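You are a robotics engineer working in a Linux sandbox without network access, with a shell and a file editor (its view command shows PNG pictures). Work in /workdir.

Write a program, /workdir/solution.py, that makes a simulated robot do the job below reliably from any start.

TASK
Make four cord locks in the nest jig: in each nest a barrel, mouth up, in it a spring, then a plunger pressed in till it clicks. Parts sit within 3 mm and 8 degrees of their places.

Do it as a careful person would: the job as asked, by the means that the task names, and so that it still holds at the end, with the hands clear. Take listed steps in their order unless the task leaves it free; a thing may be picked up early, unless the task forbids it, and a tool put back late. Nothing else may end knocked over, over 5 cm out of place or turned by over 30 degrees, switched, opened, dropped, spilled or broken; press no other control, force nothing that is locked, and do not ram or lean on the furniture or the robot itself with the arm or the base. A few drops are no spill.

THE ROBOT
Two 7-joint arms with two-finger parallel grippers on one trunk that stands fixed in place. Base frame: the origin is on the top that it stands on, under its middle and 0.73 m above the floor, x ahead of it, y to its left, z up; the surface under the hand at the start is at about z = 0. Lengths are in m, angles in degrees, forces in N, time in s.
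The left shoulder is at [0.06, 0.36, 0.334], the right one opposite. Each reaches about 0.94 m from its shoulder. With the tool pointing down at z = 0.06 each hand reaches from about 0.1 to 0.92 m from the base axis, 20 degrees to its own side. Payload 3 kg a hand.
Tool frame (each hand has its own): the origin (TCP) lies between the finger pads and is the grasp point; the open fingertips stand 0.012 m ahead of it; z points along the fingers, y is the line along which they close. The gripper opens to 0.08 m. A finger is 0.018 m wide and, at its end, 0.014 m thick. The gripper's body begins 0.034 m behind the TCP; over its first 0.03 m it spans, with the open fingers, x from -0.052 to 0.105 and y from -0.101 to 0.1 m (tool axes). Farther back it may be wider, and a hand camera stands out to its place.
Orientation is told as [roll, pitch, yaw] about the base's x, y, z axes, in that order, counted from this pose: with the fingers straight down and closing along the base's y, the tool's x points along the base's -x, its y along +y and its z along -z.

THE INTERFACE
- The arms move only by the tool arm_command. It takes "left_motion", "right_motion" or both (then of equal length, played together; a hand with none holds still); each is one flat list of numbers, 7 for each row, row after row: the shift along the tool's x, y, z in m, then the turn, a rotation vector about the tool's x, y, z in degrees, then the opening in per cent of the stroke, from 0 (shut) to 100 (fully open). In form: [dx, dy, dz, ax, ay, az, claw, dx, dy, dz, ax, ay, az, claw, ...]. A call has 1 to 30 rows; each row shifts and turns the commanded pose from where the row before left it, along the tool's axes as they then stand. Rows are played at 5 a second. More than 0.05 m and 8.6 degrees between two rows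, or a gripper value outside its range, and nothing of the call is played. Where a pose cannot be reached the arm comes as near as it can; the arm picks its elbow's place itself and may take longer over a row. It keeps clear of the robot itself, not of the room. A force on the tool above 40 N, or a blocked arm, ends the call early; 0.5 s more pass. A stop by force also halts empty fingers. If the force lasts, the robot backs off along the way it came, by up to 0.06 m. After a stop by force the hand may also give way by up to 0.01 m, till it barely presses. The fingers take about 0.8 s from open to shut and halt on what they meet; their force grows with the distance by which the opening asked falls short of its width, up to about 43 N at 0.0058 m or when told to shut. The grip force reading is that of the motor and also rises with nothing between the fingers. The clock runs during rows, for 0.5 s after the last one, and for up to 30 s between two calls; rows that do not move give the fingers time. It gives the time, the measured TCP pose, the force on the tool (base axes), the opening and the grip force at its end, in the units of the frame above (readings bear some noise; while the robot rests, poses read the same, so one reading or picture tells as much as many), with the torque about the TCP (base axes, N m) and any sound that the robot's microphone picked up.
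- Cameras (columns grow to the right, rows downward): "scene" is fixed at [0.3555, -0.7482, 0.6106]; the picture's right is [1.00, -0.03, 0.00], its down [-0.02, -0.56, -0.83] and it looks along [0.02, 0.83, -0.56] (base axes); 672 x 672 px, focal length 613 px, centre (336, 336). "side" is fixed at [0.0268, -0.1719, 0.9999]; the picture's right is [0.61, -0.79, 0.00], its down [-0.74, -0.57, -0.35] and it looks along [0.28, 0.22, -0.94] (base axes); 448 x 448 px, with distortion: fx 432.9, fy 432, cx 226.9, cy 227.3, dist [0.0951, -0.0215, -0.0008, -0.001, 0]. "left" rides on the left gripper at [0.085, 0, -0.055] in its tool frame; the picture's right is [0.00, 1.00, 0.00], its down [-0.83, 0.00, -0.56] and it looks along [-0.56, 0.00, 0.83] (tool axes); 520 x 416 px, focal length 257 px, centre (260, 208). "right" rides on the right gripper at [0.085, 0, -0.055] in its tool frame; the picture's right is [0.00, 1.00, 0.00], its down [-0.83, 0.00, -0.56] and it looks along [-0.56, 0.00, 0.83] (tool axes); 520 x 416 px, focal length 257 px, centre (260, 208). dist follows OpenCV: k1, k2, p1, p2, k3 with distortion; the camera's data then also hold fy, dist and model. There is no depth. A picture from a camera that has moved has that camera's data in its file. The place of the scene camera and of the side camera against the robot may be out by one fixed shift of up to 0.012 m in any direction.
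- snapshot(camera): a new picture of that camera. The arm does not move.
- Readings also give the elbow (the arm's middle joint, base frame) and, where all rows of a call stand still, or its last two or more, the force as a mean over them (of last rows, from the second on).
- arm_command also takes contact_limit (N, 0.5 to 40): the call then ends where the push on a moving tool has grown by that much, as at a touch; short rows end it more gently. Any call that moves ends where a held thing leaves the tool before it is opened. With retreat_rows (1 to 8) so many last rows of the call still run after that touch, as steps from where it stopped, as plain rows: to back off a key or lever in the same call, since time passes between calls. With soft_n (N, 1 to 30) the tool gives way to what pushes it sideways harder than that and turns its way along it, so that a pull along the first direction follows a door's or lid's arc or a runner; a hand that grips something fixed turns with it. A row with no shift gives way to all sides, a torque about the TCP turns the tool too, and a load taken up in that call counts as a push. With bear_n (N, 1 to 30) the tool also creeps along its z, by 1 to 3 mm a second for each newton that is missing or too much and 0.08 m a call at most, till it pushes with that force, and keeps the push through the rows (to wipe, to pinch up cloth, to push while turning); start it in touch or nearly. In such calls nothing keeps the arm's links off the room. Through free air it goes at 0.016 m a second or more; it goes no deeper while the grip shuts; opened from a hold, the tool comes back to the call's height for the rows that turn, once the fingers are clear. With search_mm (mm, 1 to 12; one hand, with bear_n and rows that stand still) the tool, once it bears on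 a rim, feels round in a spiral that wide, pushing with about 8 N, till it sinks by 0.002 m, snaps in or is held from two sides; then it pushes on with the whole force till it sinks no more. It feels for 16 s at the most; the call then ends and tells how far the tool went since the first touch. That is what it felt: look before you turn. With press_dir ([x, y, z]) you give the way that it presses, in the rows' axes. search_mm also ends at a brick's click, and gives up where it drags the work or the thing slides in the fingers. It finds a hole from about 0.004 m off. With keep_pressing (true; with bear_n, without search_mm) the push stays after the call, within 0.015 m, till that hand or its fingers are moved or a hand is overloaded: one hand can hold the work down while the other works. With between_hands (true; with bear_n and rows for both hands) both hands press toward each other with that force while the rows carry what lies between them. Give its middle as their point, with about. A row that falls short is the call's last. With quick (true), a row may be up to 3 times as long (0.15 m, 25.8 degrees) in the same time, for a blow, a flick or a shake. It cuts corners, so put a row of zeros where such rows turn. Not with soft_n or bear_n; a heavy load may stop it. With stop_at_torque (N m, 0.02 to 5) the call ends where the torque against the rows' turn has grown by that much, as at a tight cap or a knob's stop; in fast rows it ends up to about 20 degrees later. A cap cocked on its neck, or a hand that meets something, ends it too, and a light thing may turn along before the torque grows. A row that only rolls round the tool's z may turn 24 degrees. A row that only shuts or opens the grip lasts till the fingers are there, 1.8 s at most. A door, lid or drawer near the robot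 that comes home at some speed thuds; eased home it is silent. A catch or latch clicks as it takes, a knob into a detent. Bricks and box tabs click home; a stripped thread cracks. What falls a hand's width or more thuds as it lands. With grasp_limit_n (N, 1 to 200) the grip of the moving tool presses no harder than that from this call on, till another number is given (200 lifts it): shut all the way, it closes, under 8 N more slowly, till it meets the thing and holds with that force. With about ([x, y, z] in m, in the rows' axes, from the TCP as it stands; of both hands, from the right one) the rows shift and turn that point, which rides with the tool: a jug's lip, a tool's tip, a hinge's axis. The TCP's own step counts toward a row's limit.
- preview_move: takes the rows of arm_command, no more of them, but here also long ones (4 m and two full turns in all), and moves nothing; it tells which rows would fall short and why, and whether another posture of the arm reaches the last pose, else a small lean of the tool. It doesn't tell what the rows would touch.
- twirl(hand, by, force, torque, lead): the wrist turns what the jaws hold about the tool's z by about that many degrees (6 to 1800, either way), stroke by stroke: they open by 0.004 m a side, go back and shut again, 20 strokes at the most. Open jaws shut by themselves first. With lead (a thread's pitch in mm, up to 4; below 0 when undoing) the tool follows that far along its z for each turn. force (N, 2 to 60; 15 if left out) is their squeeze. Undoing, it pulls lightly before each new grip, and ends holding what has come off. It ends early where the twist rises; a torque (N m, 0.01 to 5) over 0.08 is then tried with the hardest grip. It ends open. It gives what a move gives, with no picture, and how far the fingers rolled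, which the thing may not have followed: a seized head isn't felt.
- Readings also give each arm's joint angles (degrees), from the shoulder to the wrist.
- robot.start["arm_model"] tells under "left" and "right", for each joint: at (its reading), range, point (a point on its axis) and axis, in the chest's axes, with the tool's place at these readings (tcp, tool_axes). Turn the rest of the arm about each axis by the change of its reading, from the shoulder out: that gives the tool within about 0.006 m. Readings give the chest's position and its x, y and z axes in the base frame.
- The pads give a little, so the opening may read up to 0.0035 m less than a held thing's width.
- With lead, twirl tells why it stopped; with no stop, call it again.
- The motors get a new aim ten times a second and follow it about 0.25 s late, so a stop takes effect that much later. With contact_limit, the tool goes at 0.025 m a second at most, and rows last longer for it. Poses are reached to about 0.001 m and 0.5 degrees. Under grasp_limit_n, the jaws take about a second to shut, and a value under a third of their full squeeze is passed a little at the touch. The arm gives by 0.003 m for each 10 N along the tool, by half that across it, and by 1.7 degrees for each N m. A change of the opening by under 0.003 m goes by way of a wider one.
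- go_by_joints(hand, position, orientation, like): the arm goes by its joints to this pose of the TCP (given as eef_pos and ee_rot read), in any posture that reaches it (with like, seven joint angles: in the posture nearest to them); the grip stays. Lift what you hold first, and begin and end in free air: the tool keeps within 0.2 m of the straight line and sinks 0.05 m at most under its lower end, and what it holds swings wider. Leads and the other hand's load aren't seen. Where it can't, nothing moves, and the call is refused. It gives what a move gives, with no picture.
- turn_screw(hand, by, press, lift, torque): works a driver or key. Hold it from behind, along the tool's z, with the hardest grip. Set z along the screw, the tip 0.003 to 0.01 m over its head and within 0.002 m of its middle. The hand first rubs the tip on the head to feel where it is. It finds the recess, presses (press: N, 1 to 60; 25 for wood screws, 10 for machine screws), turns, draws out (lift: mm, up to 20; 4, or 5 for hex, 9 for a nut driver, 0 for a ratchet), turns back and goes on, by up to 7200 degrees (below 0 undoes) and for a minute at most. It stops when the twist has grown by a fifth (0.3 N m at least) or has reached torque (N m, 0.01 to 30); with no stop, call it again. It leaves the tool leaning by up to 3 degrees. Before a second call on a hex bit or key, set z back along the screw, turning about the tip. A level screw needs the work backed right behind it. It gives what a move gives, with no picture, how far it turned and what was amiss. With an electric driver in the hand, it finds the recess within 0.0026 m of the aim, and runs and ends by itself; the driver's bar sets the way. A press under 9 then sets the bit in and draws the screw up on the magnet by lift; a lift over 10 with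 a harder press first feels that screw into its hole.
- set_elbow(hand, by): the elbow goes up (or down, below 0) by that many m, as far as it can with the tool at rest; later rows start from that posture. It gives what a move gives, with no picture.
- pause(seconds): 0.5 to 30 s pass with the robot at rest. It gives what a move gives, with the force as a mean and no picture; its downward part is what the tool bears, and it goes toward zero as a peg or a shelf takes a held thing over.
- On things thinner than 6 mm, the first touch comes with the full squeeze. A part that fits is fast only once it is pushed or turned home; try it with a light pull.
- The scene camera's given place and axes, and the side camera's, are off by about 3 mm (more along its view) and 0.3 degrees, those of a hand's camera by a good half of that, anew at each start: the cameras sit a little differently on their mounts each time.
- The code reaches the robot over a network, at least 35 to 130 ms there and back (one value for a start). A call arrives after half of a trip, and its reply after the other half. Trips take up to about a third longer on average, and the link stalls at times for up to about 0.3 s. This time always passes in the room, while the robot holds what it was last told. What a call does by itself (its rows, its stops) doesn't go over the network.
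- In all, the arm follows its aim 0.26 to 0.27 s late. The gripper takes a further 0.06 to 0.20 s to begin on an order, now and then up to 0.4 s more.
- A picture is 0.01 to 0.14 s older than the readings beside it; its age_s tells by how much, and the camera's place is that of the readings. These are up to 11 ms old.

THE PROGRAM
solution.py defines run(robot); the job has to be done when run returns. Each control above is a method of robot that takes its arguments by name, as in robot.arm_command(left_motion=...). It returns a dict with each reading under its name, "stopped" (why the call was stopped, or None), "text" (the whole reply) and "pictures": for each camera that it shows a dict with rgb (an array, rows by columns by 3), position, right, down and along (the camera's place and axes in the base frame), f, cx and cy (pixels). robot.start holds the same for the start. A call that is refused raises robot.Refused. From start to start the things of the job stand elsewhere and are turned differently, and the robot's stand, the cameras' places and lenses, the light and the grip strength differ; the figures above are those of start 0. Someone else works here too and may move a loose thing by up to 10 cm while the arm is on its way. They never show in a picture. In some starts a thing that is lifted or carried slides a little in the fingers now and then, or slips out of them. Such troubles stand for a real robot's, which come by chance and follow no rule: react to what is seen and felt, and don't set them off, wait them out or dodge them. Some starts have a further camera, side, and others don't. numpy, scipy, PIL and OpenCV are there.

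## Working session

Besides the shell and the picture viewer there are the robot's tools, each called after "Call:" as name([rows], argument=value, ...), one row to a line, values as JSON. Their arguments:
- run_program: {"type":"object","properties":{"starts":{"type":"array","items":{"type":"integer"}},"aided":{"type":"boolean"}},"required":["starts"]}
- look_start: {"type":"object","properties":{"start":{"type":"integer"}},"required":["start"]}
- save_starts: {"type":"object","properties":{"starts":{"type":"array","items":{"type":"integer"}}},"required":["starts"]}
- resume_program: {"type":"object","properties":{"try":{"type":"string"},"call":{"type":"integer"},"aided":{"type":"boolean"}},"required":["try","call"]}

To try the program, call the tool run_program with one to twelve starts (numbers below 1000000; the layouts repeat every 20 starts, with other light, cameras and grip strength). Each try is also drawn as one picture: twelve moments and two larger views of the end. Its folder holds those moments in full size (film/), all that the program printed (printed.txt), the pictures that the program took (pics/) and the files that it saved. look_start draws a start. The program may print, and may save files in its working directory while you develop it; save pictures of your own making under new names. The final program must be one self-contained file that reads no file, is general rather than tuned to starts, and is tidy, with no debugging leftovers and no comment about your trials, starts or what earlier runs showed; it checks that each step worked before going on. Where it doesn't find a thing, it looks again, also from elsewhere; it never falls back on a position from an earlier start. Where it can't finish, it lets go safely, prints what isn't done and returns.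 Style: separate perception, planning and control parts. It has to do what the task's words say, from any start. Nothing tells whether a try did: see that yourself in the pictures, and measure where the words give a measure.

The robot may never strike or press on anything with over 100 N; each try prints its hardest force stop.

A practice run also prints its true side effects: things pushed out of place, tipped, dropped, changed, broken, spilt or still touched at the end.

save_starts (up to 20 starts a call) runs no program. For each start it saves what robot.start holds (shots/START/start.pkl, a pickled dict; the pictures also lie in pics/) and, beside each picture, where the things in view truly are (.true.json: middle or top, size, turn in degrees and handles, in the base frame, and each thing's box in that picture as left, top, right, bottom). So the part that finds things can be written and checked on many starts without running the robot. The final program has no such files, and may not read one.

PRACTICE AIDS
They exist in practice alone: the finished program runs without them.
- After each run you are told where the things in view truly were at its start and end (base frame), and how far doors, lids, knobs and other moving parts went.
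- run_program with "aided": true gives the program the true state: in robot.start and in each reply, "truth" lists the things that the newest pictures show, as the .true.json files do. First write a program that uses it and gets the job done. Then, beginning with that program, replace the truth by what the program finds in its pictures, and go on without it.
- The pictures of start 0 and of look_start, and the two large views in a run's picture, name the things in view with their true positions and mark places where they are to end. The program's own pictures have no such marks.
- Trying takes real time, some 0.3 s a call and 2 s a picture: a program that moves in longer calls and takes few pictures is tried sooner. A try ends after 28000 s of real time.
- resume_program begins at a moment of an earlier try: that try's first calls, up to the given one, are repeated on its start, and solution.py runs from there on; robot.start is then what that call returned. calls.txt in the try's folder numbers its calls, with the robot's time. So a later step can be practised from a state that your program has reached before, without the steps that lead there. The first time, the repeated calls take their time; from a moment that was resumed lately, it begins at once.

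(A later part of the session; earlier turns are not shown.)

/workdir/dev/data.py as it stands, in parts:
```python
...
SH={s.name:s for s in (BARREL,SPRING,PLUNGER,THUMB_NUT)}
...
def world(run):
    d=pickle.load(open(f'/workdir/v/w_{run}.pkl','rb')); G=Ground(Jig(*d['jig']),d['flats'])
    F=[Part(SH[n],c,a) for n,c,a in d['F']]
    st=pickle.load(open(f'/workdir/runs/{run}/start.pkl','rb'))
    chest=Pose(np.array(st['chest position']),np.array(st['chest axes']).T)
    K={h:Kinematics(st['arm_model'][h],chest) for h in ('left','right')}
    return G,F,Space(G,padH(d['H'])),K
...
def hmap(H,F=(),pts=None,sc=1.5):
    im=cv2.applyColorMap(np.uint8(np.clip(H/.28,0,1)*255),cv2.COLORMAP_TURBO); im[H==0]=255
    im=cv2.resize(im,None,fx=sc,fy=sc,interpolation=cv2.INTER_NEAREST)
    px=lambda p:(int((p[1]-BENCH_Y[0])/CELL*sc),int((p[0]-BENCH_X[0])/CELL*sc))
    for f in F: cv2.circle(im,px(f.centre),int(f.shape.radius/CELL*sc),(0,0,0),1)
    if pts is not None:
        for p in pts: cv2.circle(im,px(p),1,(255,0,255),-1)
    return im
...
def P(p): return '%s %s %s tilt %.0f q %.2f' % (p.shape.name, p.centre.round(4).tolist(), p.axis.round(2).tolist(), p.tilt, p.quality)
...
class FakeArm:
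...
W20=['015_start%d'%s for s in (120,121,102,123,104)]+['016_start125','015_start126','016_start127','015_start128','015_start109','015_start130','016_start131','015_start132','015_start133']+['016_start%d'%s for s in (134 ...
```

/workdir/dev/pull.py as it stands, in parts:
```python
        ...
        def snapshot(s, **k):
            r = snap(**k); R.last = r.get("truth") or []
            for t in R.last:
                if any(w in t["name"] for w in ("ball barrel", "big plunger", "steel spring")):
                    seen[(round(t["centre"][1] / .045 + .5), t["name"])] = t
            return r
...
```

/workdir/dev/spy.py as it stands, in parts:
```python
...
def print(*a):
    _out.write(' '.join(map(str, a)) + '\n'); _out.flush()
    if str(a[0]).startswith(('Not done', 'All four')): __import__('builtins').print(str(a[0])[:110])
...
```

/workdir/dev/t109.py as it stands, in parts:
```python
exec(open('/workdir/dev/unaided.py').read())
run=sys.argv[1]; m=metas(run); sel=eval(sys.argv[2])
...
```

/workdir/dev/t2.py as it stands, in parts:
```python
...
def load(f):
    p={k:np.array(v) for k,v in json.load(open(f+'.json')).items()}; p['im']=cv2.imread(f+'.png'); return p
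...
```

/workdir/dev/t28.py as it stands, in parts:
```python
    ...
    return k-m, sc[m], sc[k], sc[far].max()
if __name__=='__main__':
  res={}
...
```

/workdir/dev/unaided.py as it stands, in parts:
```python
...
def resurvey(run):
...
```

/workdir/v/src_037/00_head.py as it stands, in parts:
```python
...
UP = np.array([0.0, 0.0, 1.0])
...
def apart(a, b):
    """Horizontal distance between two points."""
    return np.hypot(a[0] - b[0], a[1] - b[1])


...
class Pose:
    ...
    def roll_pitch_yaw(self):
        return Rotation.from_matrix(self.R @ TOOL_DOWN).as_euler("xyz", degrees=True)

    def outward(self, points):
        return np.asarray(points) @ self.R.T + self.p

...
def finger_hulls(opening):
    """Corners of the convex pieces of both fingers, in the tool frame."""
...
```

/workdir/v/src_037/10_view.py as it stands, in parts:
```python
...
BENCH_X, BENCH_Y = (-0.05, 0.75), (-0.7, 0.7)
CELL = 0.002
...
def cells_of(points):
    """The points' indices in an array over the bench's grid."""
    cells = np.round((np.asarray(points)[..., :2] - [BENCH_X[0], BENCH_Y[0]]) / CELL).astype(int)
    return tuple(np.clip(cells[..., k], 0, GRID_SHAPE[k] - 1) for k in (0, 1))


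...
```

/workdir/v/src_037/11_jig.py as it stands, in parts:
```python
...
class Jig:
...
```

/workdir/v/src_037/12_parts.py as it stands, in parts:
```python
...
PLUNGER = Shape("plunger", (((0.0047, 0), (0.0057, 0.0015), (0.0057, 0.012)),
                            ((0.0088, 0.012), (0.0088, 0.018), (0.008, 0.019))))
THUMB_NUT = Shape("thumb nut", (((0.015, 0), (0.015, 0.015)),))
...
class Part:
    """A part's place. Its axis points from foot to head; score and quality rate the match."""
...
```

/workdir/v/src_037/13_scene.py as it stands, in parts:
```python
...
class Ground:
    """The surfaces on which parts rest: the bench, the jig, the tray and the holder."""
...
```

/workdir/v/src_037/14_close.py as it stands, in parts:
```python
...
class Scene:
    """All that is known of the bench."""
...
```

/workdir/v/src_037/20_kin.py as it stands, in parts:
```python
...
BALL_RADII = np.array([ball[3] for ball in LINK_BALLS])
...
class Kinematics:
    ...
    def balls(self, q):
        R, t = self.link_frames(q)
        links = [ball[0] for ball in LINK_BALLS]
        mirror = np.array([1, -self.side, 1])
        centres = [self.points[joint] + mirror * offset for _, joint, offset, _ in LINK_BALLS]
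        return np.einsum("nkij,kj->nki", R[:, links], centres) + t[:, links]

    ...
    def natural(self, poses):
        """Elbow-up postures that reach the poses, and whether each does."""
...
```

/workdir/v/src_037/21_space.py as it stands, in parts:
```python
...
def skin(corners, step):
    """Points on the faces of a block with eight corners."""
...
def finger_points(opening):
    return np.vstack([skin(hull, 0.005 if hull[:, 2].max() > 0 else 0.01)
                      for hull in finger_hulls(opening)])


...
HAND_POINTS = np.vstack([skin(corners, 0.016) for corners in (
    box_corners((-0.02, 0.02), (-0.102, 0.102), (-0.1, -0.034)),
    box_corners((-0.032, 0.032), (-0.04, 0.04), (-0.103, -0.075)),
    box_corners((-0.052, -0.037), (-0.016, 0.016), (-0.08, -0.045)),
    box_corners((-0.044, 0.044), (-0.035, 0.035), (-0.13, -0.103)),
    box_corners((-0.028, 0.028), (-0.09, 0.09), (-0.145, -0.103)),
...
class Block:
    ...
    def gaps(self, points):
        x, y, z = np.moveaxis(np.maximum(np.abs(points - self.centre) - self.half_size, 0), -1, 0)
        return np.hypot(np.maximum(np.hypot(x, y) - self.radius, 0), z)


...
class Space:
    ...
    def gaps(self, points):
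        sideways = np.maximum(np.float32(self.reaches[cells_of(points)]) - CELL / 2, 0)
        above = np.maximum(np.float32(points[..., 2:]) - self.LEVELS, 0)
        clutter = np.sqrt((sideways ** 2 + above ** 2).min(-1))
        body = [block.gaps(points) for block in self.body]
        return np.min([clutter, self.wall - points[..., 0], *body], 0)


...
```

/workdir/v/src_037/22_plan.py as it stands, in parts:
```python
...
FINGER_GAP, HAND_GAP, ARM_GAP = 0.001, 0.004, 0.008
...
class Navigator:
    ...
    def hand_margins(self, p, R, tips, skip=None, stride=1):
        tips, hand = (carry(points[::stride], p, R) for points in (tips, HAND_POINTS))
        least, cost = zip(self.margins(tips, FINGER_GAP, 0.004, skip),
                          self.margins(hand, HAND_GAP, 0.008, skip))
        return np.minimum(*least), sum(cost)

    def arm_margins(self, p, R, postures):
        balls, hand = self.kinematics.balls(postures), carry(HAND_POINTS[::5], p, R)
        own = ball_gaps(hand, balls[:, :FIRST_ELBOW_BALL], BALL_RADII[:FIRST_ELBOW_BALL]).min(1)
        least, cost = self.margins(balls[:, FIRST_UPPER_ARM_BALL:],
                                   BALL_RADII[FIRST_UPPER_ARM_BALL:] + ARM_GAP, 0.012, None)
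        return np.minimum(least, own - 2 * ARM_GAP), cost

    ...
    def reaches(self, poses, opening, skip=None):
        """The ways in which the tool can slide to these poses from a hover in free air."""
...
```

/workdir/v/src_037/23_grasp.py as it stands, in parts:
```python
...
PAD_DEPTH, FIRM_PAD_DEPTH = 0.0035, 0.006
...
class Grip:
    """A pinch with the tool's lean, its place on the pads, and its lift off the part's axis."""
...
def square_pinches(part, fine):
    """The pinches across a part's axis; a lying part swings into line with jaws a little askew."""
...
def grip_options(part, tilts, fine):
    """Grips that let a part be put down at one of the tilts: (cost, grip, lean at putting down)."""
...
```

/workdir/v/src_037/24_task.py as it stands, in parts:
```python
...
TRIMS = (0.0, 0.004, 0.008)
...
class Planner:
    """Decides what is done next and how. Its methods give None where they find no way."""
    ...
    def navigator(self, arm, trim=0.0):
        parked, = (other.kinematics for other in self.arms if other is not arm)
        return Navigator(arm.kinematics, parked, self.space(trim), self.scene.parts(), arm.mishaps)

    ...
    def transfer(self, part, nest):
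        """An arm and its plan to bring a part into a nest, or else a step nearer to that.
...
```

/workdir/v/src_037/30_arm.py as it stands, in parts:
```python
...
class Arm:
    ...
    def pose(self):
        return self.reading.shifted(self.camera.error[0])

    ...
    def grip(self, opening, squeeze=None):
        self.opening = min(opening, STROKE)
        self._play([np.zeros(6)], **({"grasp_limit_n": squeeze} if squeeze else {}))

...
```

View /workdir/v/a.png

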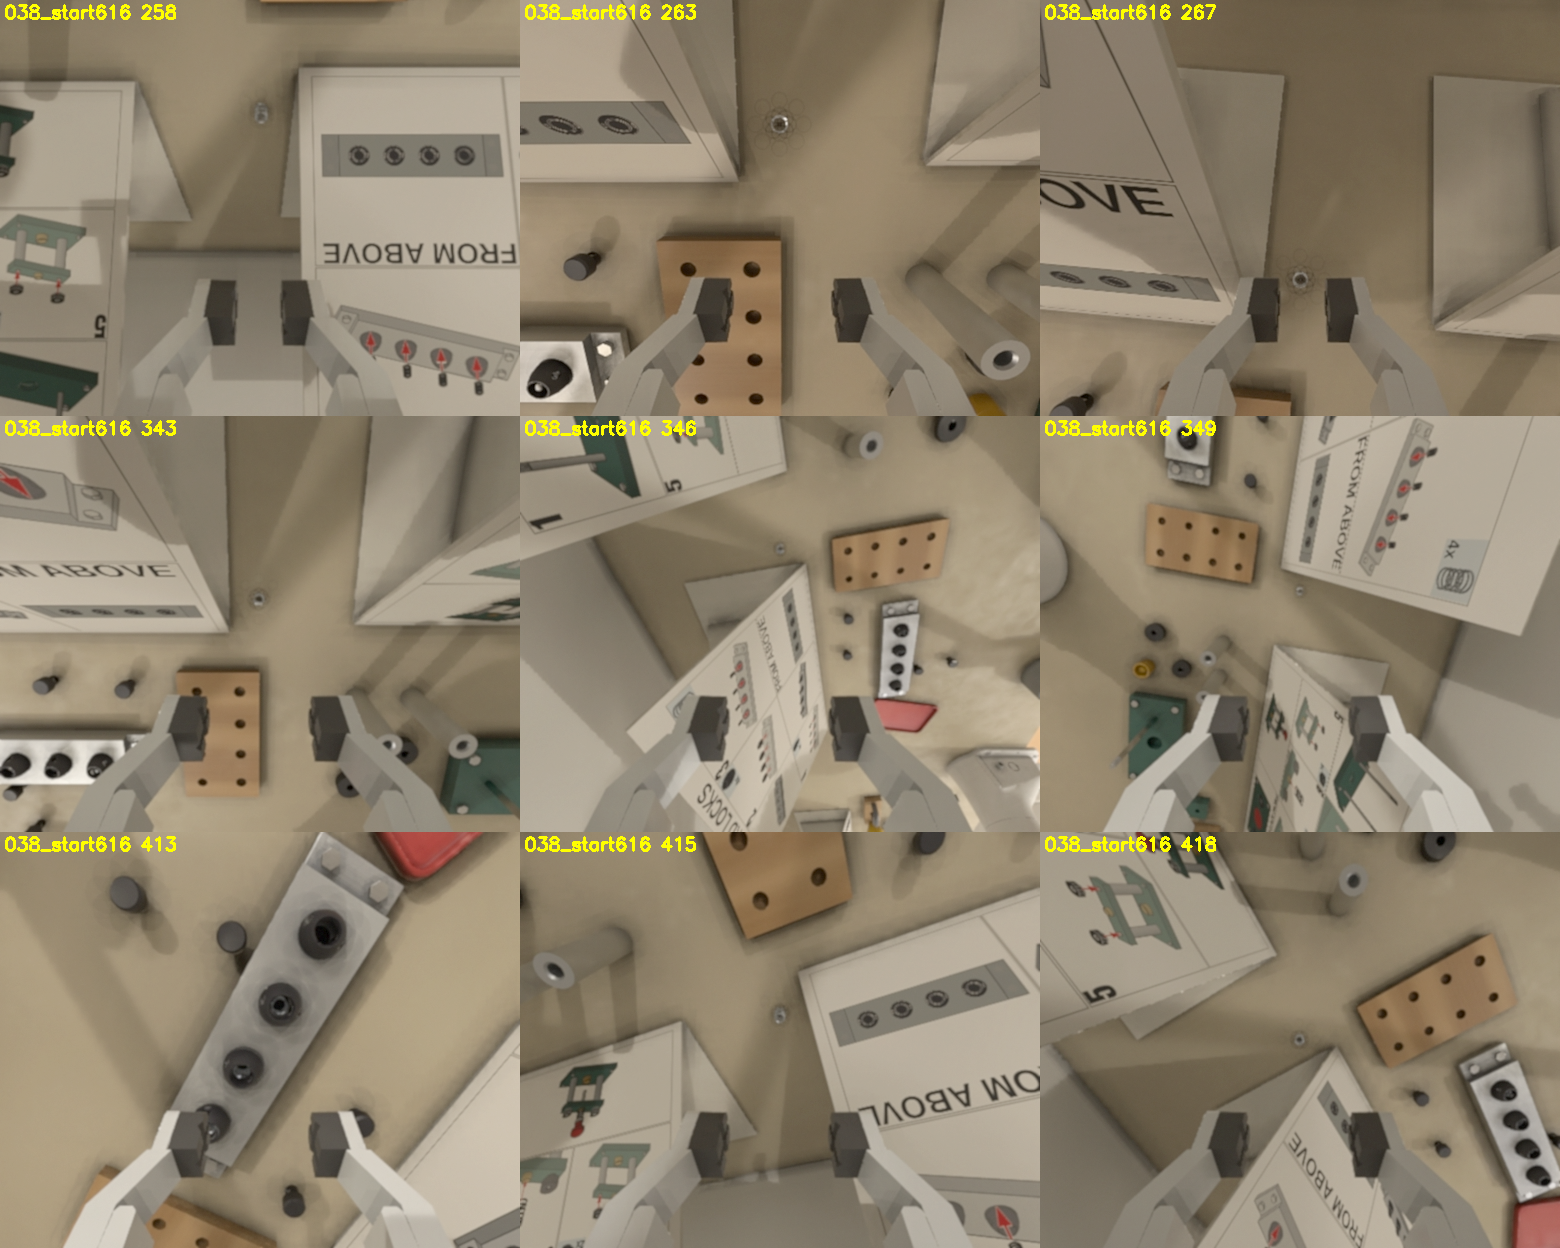

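```bash
cd /workdir && sed -n 228,240p runs/038_start616/calls.txt; cat dev/pull.py; cat > solution.py <<'E'
def run(robot):
    print(robot.start["text"])
    for c in ("right", "left", "scene"):
        robot.snapshot(camera=c)
E
cat runs/038_start616/pics/267_*.json
```

```text
228 381.2 s go_by_joints
229 383.0 s go_by_joints
230 383.1 s snapshot
231 404.9 s arm_command
232 406.3 s go_by_joints
233 406.4 s snapshot
234 410.0 s arm_command
235 411.8 s arm_command
236 416.4 s go_by_joints
237 418.3 s go_by_joints
238 420.4 s go_by_joints
239 423.1 s go_by_joints
240 423.9 s go_by_joints


def run(robot):
    job = Job(robot); job.stages[:] = [FINISHED] * 4
    seen = {}
    snap = robot.snapshot
    class R:
        def __getattr__(s, n): return getattr(robot, n)
        def snapshot(s, **k):
            r = snap(**k); R.last = r.get("truth") or []
            for t in R.last:
                if any(w in t["name"] for w in ("ball barrel", "big plunger", "steel spring")):
                    seen[(round(t["centre"][1] / .045 + .5), t["name"])] = t
            return r
    for arm in job.arms:
        arm.robot = R(); arm.parked = True
    job.survey()
    for k in sorted(seen):
        t = seen[k]; print(k, t["centre"], {a: b for a, b in t.items() if a not in ("name", "centre", "box", "size", "yaw", "turn")} if "coils" in t["name"] else "")
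    for nest in job.scene.nests:
        spot = seated(PLUNGER, nest).at(PLUNGER.height + 0.006)
        poses = [Pose.leaning(spot, yaw, 0) for yaw in range(0, 360, 15)]
        arm, reach = handiest([(a, r) for a in job.arms for r in job.planner.navigator(a).reaches(poses, 0.03)])
        arm.grip(0.03); job.travel(arm, reach.hover); arm.heard_click = False
        arm.slide(reach.pose, 0.01, touch=5); arm.settle(reach.pose, 0.001); arm.grip(0, 20)
        arm.slide(arm.aim.shifted(0.006 * UP), 0.002); arm.look()
        print("pulled", [(t["name"], t["centre"][2]) for t in R.last if abs(t["centre"][1] - nest[1]) < .01 and abs(t["centre"][0] - nest[0]) < .01], "click", arm.heard_click)
        arm.slide(arm.aim.shifted(-0.005 * UP), 0.002); arm.let_go(); arm.retreat()
{"position": [0.5025, -0.3367, 0.1901], "right": [0.0842, -0.9964, 0.0003], "down": [-0.9825, -0.083, -0.1669], "along": [0.1662, 0.0138, -0.986], "f": 256.8, "cx": 260.0, "cy": 208.0, "age_s": 0.024}
```

Call:
resume_program(try="038_start616", call=234, aided=true)

```text
start 616: the program ran to its end; ended at 410 s after 3 calls; force stops 0; side effects: none; picture: runs/039_start616/film.png
truly, at the start (base frame, m): big ball barrel middle [0.383, -0.074, 0.012], turned -133.0 degrees; big ball barrel middle [0.182, -0.207, 0.012], turned -172.0 degrees; short steel spring middle [0.483, -0.336, 0.003], turned -176.0 degrees; big ball barrel middle [0.347, 0.084, 0.016], turned 149.0 degrees; short steel spring middle [0.47, -0.398, 0.003], turned -52.0 degrees; big ball barrel middle [0.249, -0.179, 0.012], turned -48.0 degrees; big plunger middle [0.391, -0.201, 0.01], turned -11.0 degrees; big plunger middle [0.262, -0.058, 0.01], turned -107.0 degrees; big plunger middle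 [0.395, -0.12, 0.01], turned -69.0 degrees; big plunger middle [0.201, -0.067, 0.01], turned 97.0 degrees; set of cord locks leaflet middle [0.544, -0.1, 0.133], turned -90.0 degrees; palm press leaflet middle [0.554, -0.64, 0.133], turned -90.0 degrees; spacer sleeve middle [0.375, -0.5, 0.038], turned 90.0 degrees; spacer sleeve middle [0.375, -0.44, 0.038], turned 90.0 degrees; black thumb nut middle [0.315, -0.495, 0.008], turned 90.0 degrees; short steel spring coils middle [0.47, -0.398, 0.01], slid to 0.0 (shut 0.0, open 0.007)
truly, at the end (base frame, m): big ball barrel middle [0.305, -0.167, 0.02], turned 126.0 degrees; big ball barrel middle [0.305, -0.077, 0.02], turned -171.0 degrees; short steel spring middle [0.483, -0.336, 0.003], turned -176.0 degrees; big ball barrel middle [0.305, -0.032, 0.02], turned 174.0 degrees; short steel spring middle [0.304, -0.123, 0.014], turned -94.0 degrees; big ball barrel middle [0.305, -0.123, 0.02], turned -3.0 degrees; big plunger middle [0.391, -0.201, 0.01], turned -11.0 degrees; big plunger middle [0.262, -0.058, 0.01], turned -107.0 degrees; big plunger middle [0.395, -0.12, 0.01], turned -69.0 degrees; big plunger middle [0.201, -0.067, 0.01], turned 97.0 degrees; short steel spring coils middle [0.483, -0.336, 0.01], slid to 0.0 (shut 0.0, open 0.007); spacer sleeve middle [0.375, -0.44, 0.038], turned 90.0 degrees; spring and plunger holder middle [0.33, -0.295, 0.006], turned -90.0 degrees; spacer sleeve middle [0.375, -0.5, 0.038], turned 90.0 degrees; black thumb nut middle [0.315, -0.495, 0.008], turned 90.0 degrees; black thumb nut middle [0.27, -0.44, 0.008], turned 90.0 degrees
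truly, parts that move: short steel spring coils slides from 0 (shut) to 7 (open) mm: 0 at the start, 0 to 0.1 on the way, 0 at the end
time: 410.0
left_eef_pos: [0.4788, -0.3383, 0.0284]
left_ee_rot: [-0.1, 43.8, -175.2]
left_wrist_force: [-0.8, -0.8, 0.6]
left_wrist_torque: [-0.02, -0.01, -0.05]
left_gripper_width: 0.0178
left_gripper_force: 0.0
left_joint angles: [69.1, 72.7, -7.0, 53.5, -47.9, 50.2, -76.8]
left_elbow: [0.1885, 0.0587, 0.3502]
right_eef_pos: [0.4203, -0.5196, 0.3601]
right_ee_rot: [-0.1, -0.2, 0.1]
right_wrist_force: [0.2, -0.8, -0.8]
right_wrist_torque: [0.0, 0.04, -0.01]
right_gripper_width: 0.0169
right_gripper_force: 0.1
right_joint angles: [-24.3, -28.5, 0.3, 143.0, 0.2, 65.2, -24.2]
right_elbow: [-0.0098, -0.3262, 0.6525]
left joints allow a turn about the tool's z of: [130.0, -210.0]
chest position: [-0.0, 0.0002, 0.3341]
chest axes: [[1.0, 0.0, 0.0], [0.0, 1.0, 0.0], [0.0, 0.0, 1.0]]
stopped in row 8 (left hand): the force on the tool changed by as much as was asked; the commanded pose now lies on the row's line, as far along as the tool got
```

```bash
cd /workdir && cp v/solution_037.py solution.py; ls runs/039_start616/pics | tail; python - <<'E'
import cv2,glob,numpy as np,json
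fs=sorted(glob.glob('runs/039_start616/pics/*.png'))[-3:]
ims=[cv2.resize(cv2.imread(f),None,fx=1,fy=1) for f in fs]
h=max(i.shape[0] for i in ims)
cv2.imwrite('v/a.png',(255*(np.hstack([np.pad(i,((0,h-i.shape[0]),(0,0),(0,0))) for i in ims])/255.)**.7).astype(np.uint8))
E
grep -h -A12 "set of cord locks leaflet" shots/16/pics/*scene*.true.json | tr -d '\n ' | grep -o '"name":"setofcordlocksleaflet[^}]*}' | head -2
```

```text
270_right.json
270_right.png
271_left.json
271_left.png
272_scene.json
272_scene.png
"name":"setofcordlocksleaflet","centre":[0.544,-0.1,0.133],"size":[0.42,0.193,0.265],"yaw":-90.0,"tilt":0,"foot_top_z":[0.0,0.265],"box":[0,80,392,492]}
```

View /workdir/v/a.png

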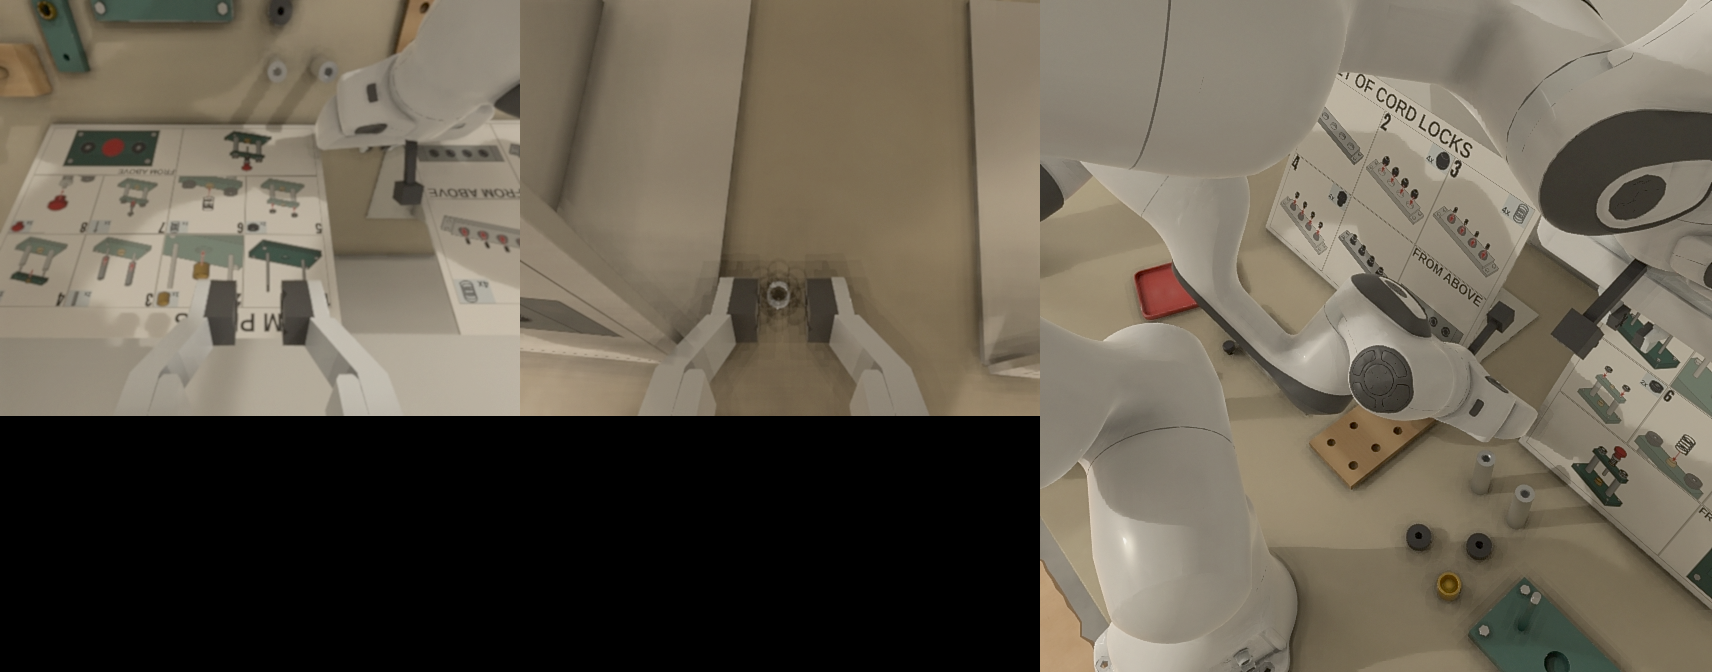

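```bash
cd /workdir && cat > dev/t110.py <<'E'
exec(open('/workdir/dev/unaided.py').read())
run=sys.argv[1]
K=world(W20[16])[3]
out=[]
for k,(i,m,cams,V,sc) in enumerate(resurvey(run)):
    out.append(dict(jig=(sc.ground.jig.x,sc.ground.jig.y,sc.ground.jig.yaw) if hasattr(sc.ground.jig,'x') else tuple(vars(sc.ground.jig).values())[:3],flats=sc.ground.flats,H=sc.clutter,F=[(p.shape.name,p.centre,p.axis) for p in sc.loose],st=sc.stages))
pickle.dump(out,open(f'/workdir/v/u_{run}.pkl','wb'))
E
ls -d runs/02[2-5]_* runs/03[4678]_* | awk -F'start' '$2%20==16' | sed 's#runs/##' | tee /tmp/l16 | xargs -P 6 -n1 python dev/t110.py
cat > dev/t111.py <<'E'
exec(open('/workdir/dev/unaided.py').read())
K=world(W20[16])[3]
def leaf_gap(P):
    g=[]
    for x0,ya,yb in ((.4475,-.31,.11),(.4575,-.85,-.43)):
        n=(x0+P[:,2]*np.tan(np.radians(30))-P[:,0])*np.cos(np.radians(30)); s=np.maximum(ya-P[:,1],P[:,1]-yb)
        g.append(np.where((n<0)&(s<0),np.maximum(n,s),np.hypot(np.maximum(n,0),np.maximum(s,0))).min())
    return min(g)
def true_gap(pose,op): return round(1e3*leaf_gap(pose.outward(np.vstack([skin(h,.001) for h in finger_hulls(op)]))),1),round(1e3*leaf_gap(pose.outward(HAND_POINTS)),1)
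def uplanner(d):
    G=Ground(Jig(*d['jig']),d['flats']); F=[Part(SH[n],c,a,1,1) for n,c,a in d['F']]
    return Planner(Scene(G,d['H'],F,list(d['st'])),[FakeArm(K[h],h) for h in ('right','left')])
if __name__=='__main__':
  run=sys.argv[1]
  for k,d in enumerate(pickle.load(open(f'/workdir/v/u_{run}.pkl','rb'))):
    pl=uplanner(d); f=min(pl.scene.loose,key=lambda f:apart(f.centre,[.483,-.336]))
    if apart(f.centre,[.483,-.336])>.01: continue
    pl.scene.loose[:]=[p for p in pl.scene.loose if p is f or p.shape in (PLUNGER,THUMB_NUT)]; pl.scene.stages[:]=[2,2,2,1]
    f2=replace(f,axis=UP,centre=np.r_[f.centre[:2],.007]); pl.scene.loose[pl.scene.loose.index(f)]=f2
    r=pl.transfer(f2,3)
    H=d['H']; prof=[round(BENCH_Y[0]+CELL*(190+np.flatnonzero(H[int((x+.05)/CELL),190:]>.02)[0]),3) for x in (.46,.47,.48,.49,.5,.52)]
    hx=[round(float(H[cells_of([x,-.29])]),3) for x in (.45,.46,.47,.48,.49)]
    print(run,k,'tilt',f.tilt,prof,hx,'trims',pl.space.cache_info().currsize,r and (r[0].side,r[1].goal.nest,r[1].grip.lean,r[1].grip.pad_x,r[1].grip.lift,round(r[1].pick.pose.roll_pitch_yaw()[2]),r[1].pick.hover.pose.p.round(3),true_gap(r[1].pick.pose,.018)))
E
cat /tmp/l16 | xargs -P 6 -n1 python dev/t111.py | sed 's/np.float64//g'
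```

```text
036_start516 0 tilt 0.0 [(-0.312), (-0.312), (-0.312), (-0.312), (-0.312), (-0.316)] [0.015, 0.035, 0.055, 0.085, 0.115] trims 3 ('right', 3, 15, 0.003, 0.002, -80, array([ 0.484, -0.341,  0.32 ]), ((14.9), (2.4)))
025_start57416 0 tilt 0.0 [(-0.312), (-0.312), (-0.312), (-0.312), (-0.312), (-0.316)] [0.015, 0.035, 0.055, 0.085, 0.115] trims 3 ('right', 3, 15, 0.003, 0.002, -80, array([ 0.484, -0.341,  0.32 ]), ((15.5), (3.1)))
023_start316 0 tilt 0.0 [(-0.308), (-0.308), (-0.312), (-0.312), (-0.312), (-0.316)] [0.025, 0.035, 0.055, 0.085, 0.115] trims 3 ('right', 3, 15, 0.003, 0.002, -80, array([ 0.484, -0.341,  0.32 ]), ((15.2), (2.8)))
025_start324436 0 tilt 0.0 [(-0.312), (-0.312), (-0.312), (-0.312), (-0.312), (-0.316)] [0.025, 0.035, 0.055, 0.085, 0.115] trims 3 ('right', 3, 15, 0.0, 0, -80, array([ 0.484, -0.339,  0.32 ]), ((13.8), (1.3)))
038_start616 0 tilt 0.0 [(-0.312), (-0.312), (-0.312), (-0.312), (-0.312), (-0.316)] [0.025, 0.045, 0.055, 0.085, 0.115] trims 3 ('right', 3, 15, 0.003, 0.002, -80, array([ 0.484, -0.342,  0.32 ]), ((16.4), (3.9)))
038_start616 1 tilt 0.0 [(-0.312), (-0.312), (-0.312), (-0.312), (-0.312), (-0.316)] [0.025, 0.035, 0.055, 0.085, 0.115] trims 3 ('right', 3, 15, 0.003, 0.002, -80, array([ 0.484, -0.342,  0.32 ]), ((16.6), (4.2)))
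038_start616 2 tilt 0.0 [(-0.312), (-0.312), (-0.312), (-0.312), (-0.312), (-0.316)] [0.025, 0.035, 0.055, 0.085, 0.115] trims 3 None
038_start616 3 tilt 0.0 [(-0.312), (-0.312), (-0.312), (-0.312), (-0.312), (-0.316)] [0.025, 0.035, 0.055, 0.085, 0.115] trims 3 ('right', 3, 15, 0.003, 0.002, -80, array([ 0.483, -0.342,  0.32 ]), ((16.7), (4.3)))
```

```bash
cd /workdir && cat > dev/t112.py <<'E'
__name__='x'; exec(open('/workdir/dev/t111.py').read())
d=pickle.load(open('/workdir/v/u_038_start616.pkl','rb'))[2]; pl=uplanner(d)
f=min(pl.scene.loose,key=lambda f:apart(f.centre,[.483,-.336])); print(P(f))
FP=np.vstack([skin(h,.002) for h in finger_hulls(.018)]); tips=finger_points(.018)
res=[]
for c,g,_ in grip_options(f,[0],True):
    poses=g.poses(f)
    if poses[0].outward(tips)[:,2].min()<FINGER_GAP: continue
    for y,p in zip(g.pinch.yaws,poses):
        h=leaf_gap(p.outward(HAND_POINTS))
        if h>0: res.append((min(h,leaf_gap(p.outward(FP))),h,g,y,p))
res.sort(key=lambda r:-r[0]); seen=set()
for t,h,g,y,p in res:
    if (g.lean,y) in seen: continue
    seen.add((g.lean,y))
    if len(seen)>28: break
    o=[]
    for trim in TRIMS: o.append(round(1e3*pl.navigator(pl.arms[0],trim).hand_margins(p.p[None],p.R[None],tips,f)[0][0],1))
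    arms=[]
    for a in pl.arms:
        nav=pl.navigator(a,.008); q,ok=a.kinematics.natural([p]); arms.append((bool(ok[0]),round(1e3*nav.arm_margins(p.p[None],p.R[None],q)[0][0]),len(nav.reaches([p],.018,f))))
    print(round(t*1e3,1),round(h*1e3,1),'lean',g.lean,'yaw',y,g.pad_x,g.lift,o,arms)
cv2.imwrite('/workdir/v/a.png',hmap(d['H'],pl.scene.loose,sc=4)[800:1500,400:1100])
E
python dev/t112.py | sed 's/np.float64//g'
```

```text
Traceback (most recent call last):
  File "/workdir/dev/t112.py", line 1, in <module>
    __name__='x'; exec(open('/workdir/dev/t111.py').read())
                  ~~~~^^^^^^^^^^^^^^^^^^^^^^^^^^^^^^^^^^^^^
  File "<string>", line 1, in <module>
  File "<string>", line 1, in <module>
  File "<string>", line 3, in <module>
  File "<string>", line 153, in <module>
AttributeError: 'NoneType' object has no attribute '__dict__'. Did you mean: '__dir__'?
```

View /workdir/v/a.png

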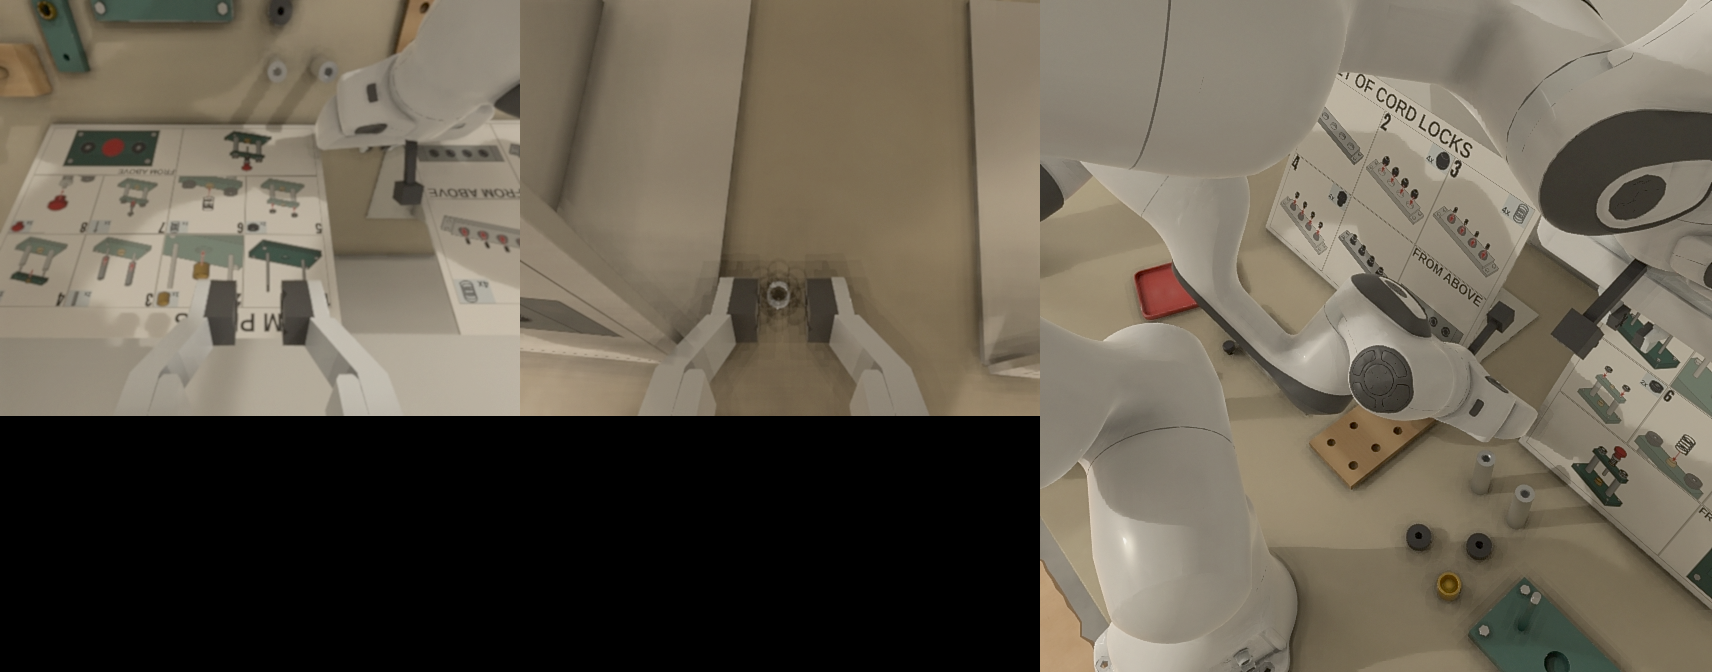

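```bash
cd /workdir && sed -i "1s/.*/exec(open('\/workdir\/dev\/t111.py').read().split('if __name__')[0])/" dev/t112.py && python dev/t112.py | sed 's/np.float64//g'
```

```text
spring [0.4816, -0.3372, 0.007] [0.0, 0.0, 1.0] tilt 0 q 1.00
11.3 11.3 lean 15 yaw 275 0.003 0.002 [(-4.0), (-4.0), (-3.0)] [(True, -36, 0), (False, 11, 0)]
11.1 11.1 lean 21 yaw 270 -0.007 0.002 [(-4.0), (-4.0), (-4.0)] [(True, -48, 0), (False, 21, 0)]
10.1 10.1 lean 21 yaw 275 -0.003 0.002 [(-4.0), (-4.0), (-1.0)] [(True, -55, 0), (False, 18, 0)]
8.0 8.0 lean 15 yaw 280 0.007 0 [(-4.0), (-3.1), (-0.9)] [(True, -40, 0), (False, 11, 0)]
8.0 8.0 lean 10 yaw 275 0.0055 0.002 [(-4.0), (-4.0), (-4.0)] [(True, -16, 0), (False, 6, 0)]
6.9 6.9 lean 15 yaw 270 -0.007 0.002 [(-4.0), (-4.0), (-4.0)] [(True, -25, 0), (False, 12, 0)]
6.7 6.7 lean 21 yaw 280 0.003 0 [(-4.0), (-4.0), (-4.0)] [(True, -62, 0), (False, 15, 0)]
5.5 5.5 lean 6 yaw 275 0.0055 0.002 [(-4.0), (-4.0), (-4.0)] [(True, 1, 0), (False, 2, 0)]
5.5 5.5 lean 21 yaw 265 -0.007 0.002 [(-4.0), (-4.0), (-4.0)] [(True, -42, 0), (False, 23, 0)]
4.2 4.2 lean 10 yaw 280 0.007 0 [(-4.0), (-3.0), (-0.6)] [(True, -19, 0), (False, 5, 0)]
3.8 3.8 lean 21 yaw 285 0.007 0 [(-4.0), (-4.0), (-4.0)] [(True, -63, 0), (False, 13, 0)]
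3.2 3.2 lean 3 yaw 275 0.007 0.002 [(-4.0), (-4.0), (-4.0)] [(True, -1, 0), (False, -1, 0)]
3.1 3.1 lean 10 yaw 270 -0.007 0.002 [(-4.0), (-4.0), (-4.0)] [(True, -3, 0), (False, 4, 0)]
2.6 2.6 lean 28 yaw 280 -0.007 0 [(-4.0), (-4.0), (-4.0)] [(True, -63, 0), (False, 22, 0)]
2.1 2.1 lean 28 yaw 270 -0.007 0.002 [(-4.0), (-4.0), (-4.0)] [(True, -57, 0), (False, 29, 0)]
2.0 2.0 lean 54 yaw 195 0.0 0.002 [(-4.0), (-4.0), (-4.0)] [(False, -14, 0), (False, -2, 0)]
1.9 9.9 lean 54 yaw 190 0.0 0.002 [(-4.0), (-4.0), (-4.0)] [(False, -20, 0), (True, 18, 0)]
1.5 8.2 lean 49 yaw 190 0.003 0.002 [(-4.0), (-4.0), (-4.0)] [(False, -10, 0), (True, 20, 0)]
1.2 1.2 lean 6 yaw 280 0.007 0 [(-4.0), (-4.0), (-3.0)] [(True, 0, 0), (False, 0, 0)]
1.0 6.0 lean 44 yaw 190 0.003 0.002 [(-4.0), (-4.0), (-4.0)] [(False, 12, 0), (True, 22, 0)]
0.6 0.6 lean 15 yaw 265 -0.007 0.002 [(-4.0), (-4.0), (-4.0)] [(True, -23, 0), (False, 14, 0)]
0.4 0.4 lean 28 yaw 285 -0.003 0 [(-4.0), (-4.0), (-4.0)] [(True, -63, 0), (False, 18, 0)]
0.4 0.4 lean 49 yaw 195 0.003 0.002 [(-4.0), (-4.0), (-4.0)] [(False, 0, 0), (False, 2, 0)]
0.2 0.2 lean 28 yaw 275 -0.007 0.002 [(-4.0), (-4.0), (-4.0)] [(True, -62, 0), (False, 27, 0)]
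0.1 1.7 lean 34 yaw 190 0.0055 0.002 [(-4.0), (-4.0), (-4.0)] [(False, 32, 0), (True, 25, 0)]
0.0 2.9 lean 38 yaw 190 0.003 0.002 [(-4.0), (-4.0), (-4.0)] [(False, 33, 0), (True, 24, 0)]
-0.1 16.1 lean 49 yaw 185 0.003 0.002 [(-4.0), (-4.0), (-4.0)] [(False, -10, 0), (True, 28, 0)]
-0.1 16.8 lean 54 yaw 185 0.0 0 [(-4.1), (-4.1), (-4.1)] [(False, -19, 0), (True, 25, 0)]
```

```bash
cd /workdir && cat > dev/t113.py <<'E'
exec(open('/workdir/dev/t111.py').read().split('if __name__')[0])
ims=[]
for run,k in [('038_start616',0),('038_start616',1),('038_start616',2),('038_start616',3),('036_start516',0),('025_start57416',0)]:
    d=pickle.load(open(f'/workdir/v/u_{run}.pkl','rb'))[k]; pl=uplanner(d)
    f=min(pl.scene.loose,key=lambda f:apart(f.centre,[.483,-.336]))
    pl.scene.loose[:]=[p for p in pl.scene.loose if p is f or p.shape in (PLUNGER,THUMB_NUT)]
    pin=next(square_pinches(f,True)); g=Grip(pin,15,.003,PAD_DEPTH,.002); p=g.poses(f)[pin.yaws.index(275)]
    a=pl.arms[0]; q,ok=a.kinematics.natural([p]); B=a.kinematics.balls(q)[0]
    for trim in (0,.008):
        sp=pl.space(trim); gp=sp.gaps(B)-BALL_RADII; i=7+gp[7:].argmin(); HP=p.outward(HAND_POINTS); hg=sp.gaps(HP)
        print(run,k,trim,np.degrees(q[0]).round(),'ball',i,B[i].round(3),round(gp[i],3),'true',round(leaf_gap(B[i][None])-BALL_RADII[i],3),'hand',round(hg.min(),4),HP[hg.argmin()].round(3))
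    ims.append(hmap(d['H'],pl.scene.loose,np.vstack([HP[::3]]),sc=3)[640:1180,300:800])
cv2.imwrite('/workdir/v/a.png',np.vstack([np.hstack(ims[:3]),np.hstack(ims[3:])]))
E
python dev/t113.py | sed 's/np.float64//g'
```

```text
038_start616 0 0 [ -5.  23.   8. 145.  43.  18.  45.] ball 27 [ 0.487 -0.387  0.189] -0.001 true 0.034 hand 0.0 [ 0.49  -0.281  0.11 ]
038_start616 0 0.008 [ -5.  23.   8. 145.  43.  18.  45.] ball 27 [ 0.487 -0.387  0.189] 0.01 true 0.034 hand 0.0001 [ 0.489 -0.273  0.095]
038_start616 1 0 [ -5.  23.   8. 145.  43.  18.  45.] ball 27 [ 0.487 -0.387  0.189] -0.001 true 0.034 hand 0.0 [ 0.49  -0.281  0.11 ]
038_start616 1 0.008 [ -5.  23.   8. 145.  43.  18.  45.] ball 27 [ 0.487 -0.387  0.189] 0.01 true 0.034 hand 0.0001 [ 0.489 -0.274  0.095]
038_start616 2 0 [ -5.  23.   8. 145.  44.  18.  45.] ball 25 [ 0.487 -0.406  0.257] -0.036 true 0.05 hand 0.0 [ 0.489 -0.285  0.099]
038_start616 2 0.008 [ -5.  23.   8. 145.  44.  18.  45.] ball 25 [ 0.487 -0.406  0.257] -0.028 true 0.05 hand 0.001 [ 0.487 -0.262  0.091]
038_start616 3 0 [ -5.  23.   8. 145.  43.  18.  45.] ball 28 [ 0.486 -0.38   0.16 ] 0.0 true 0.028 hand 0.0 [ 0.49  -0.281  0.11 ]
038_start616 3 0.008 [ -5.  23.   8. 145.  43.  18.  45.] ball 25 [ 0.488 -0.406  0.257] 0.014 true 0.05 hand 0.001 [ 0.488 -0.262  0.091]
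036_start516 0 0 [ -5.  23.   8. 145.  44.  18.  45.] ball 28 [ 0.486 -0.378  0.16 ] 0.004 true 0.029 hand 0.0 [ 0.49  -0.279  0.11 ]
036_start516 0 0.008 [ -5.  23.   8. 145.  44.  18.  45.] ball 25 [ 0.488 -0.404  0.257] 0.015 true 0.05 hand 0.0001 [ 0.489 -0.272  0.095]
025_start57416 0 0 [ -5.  23.   8. 145.  43.  18.  45.] ball 27 [ 0.487 -0.386  0.189] 0.003 true 0.034 hand 0.0 [ 0.49 -0.28  0.11]
025_start57416 0 0.008 [ -5.  23.   8. 145.  43.  18.  45.] ball 27 [ 0.487 -0.386  0.189] 0.014 true 0.034 hand 0.0001 [ 0.489 -0.273  0.095]
```

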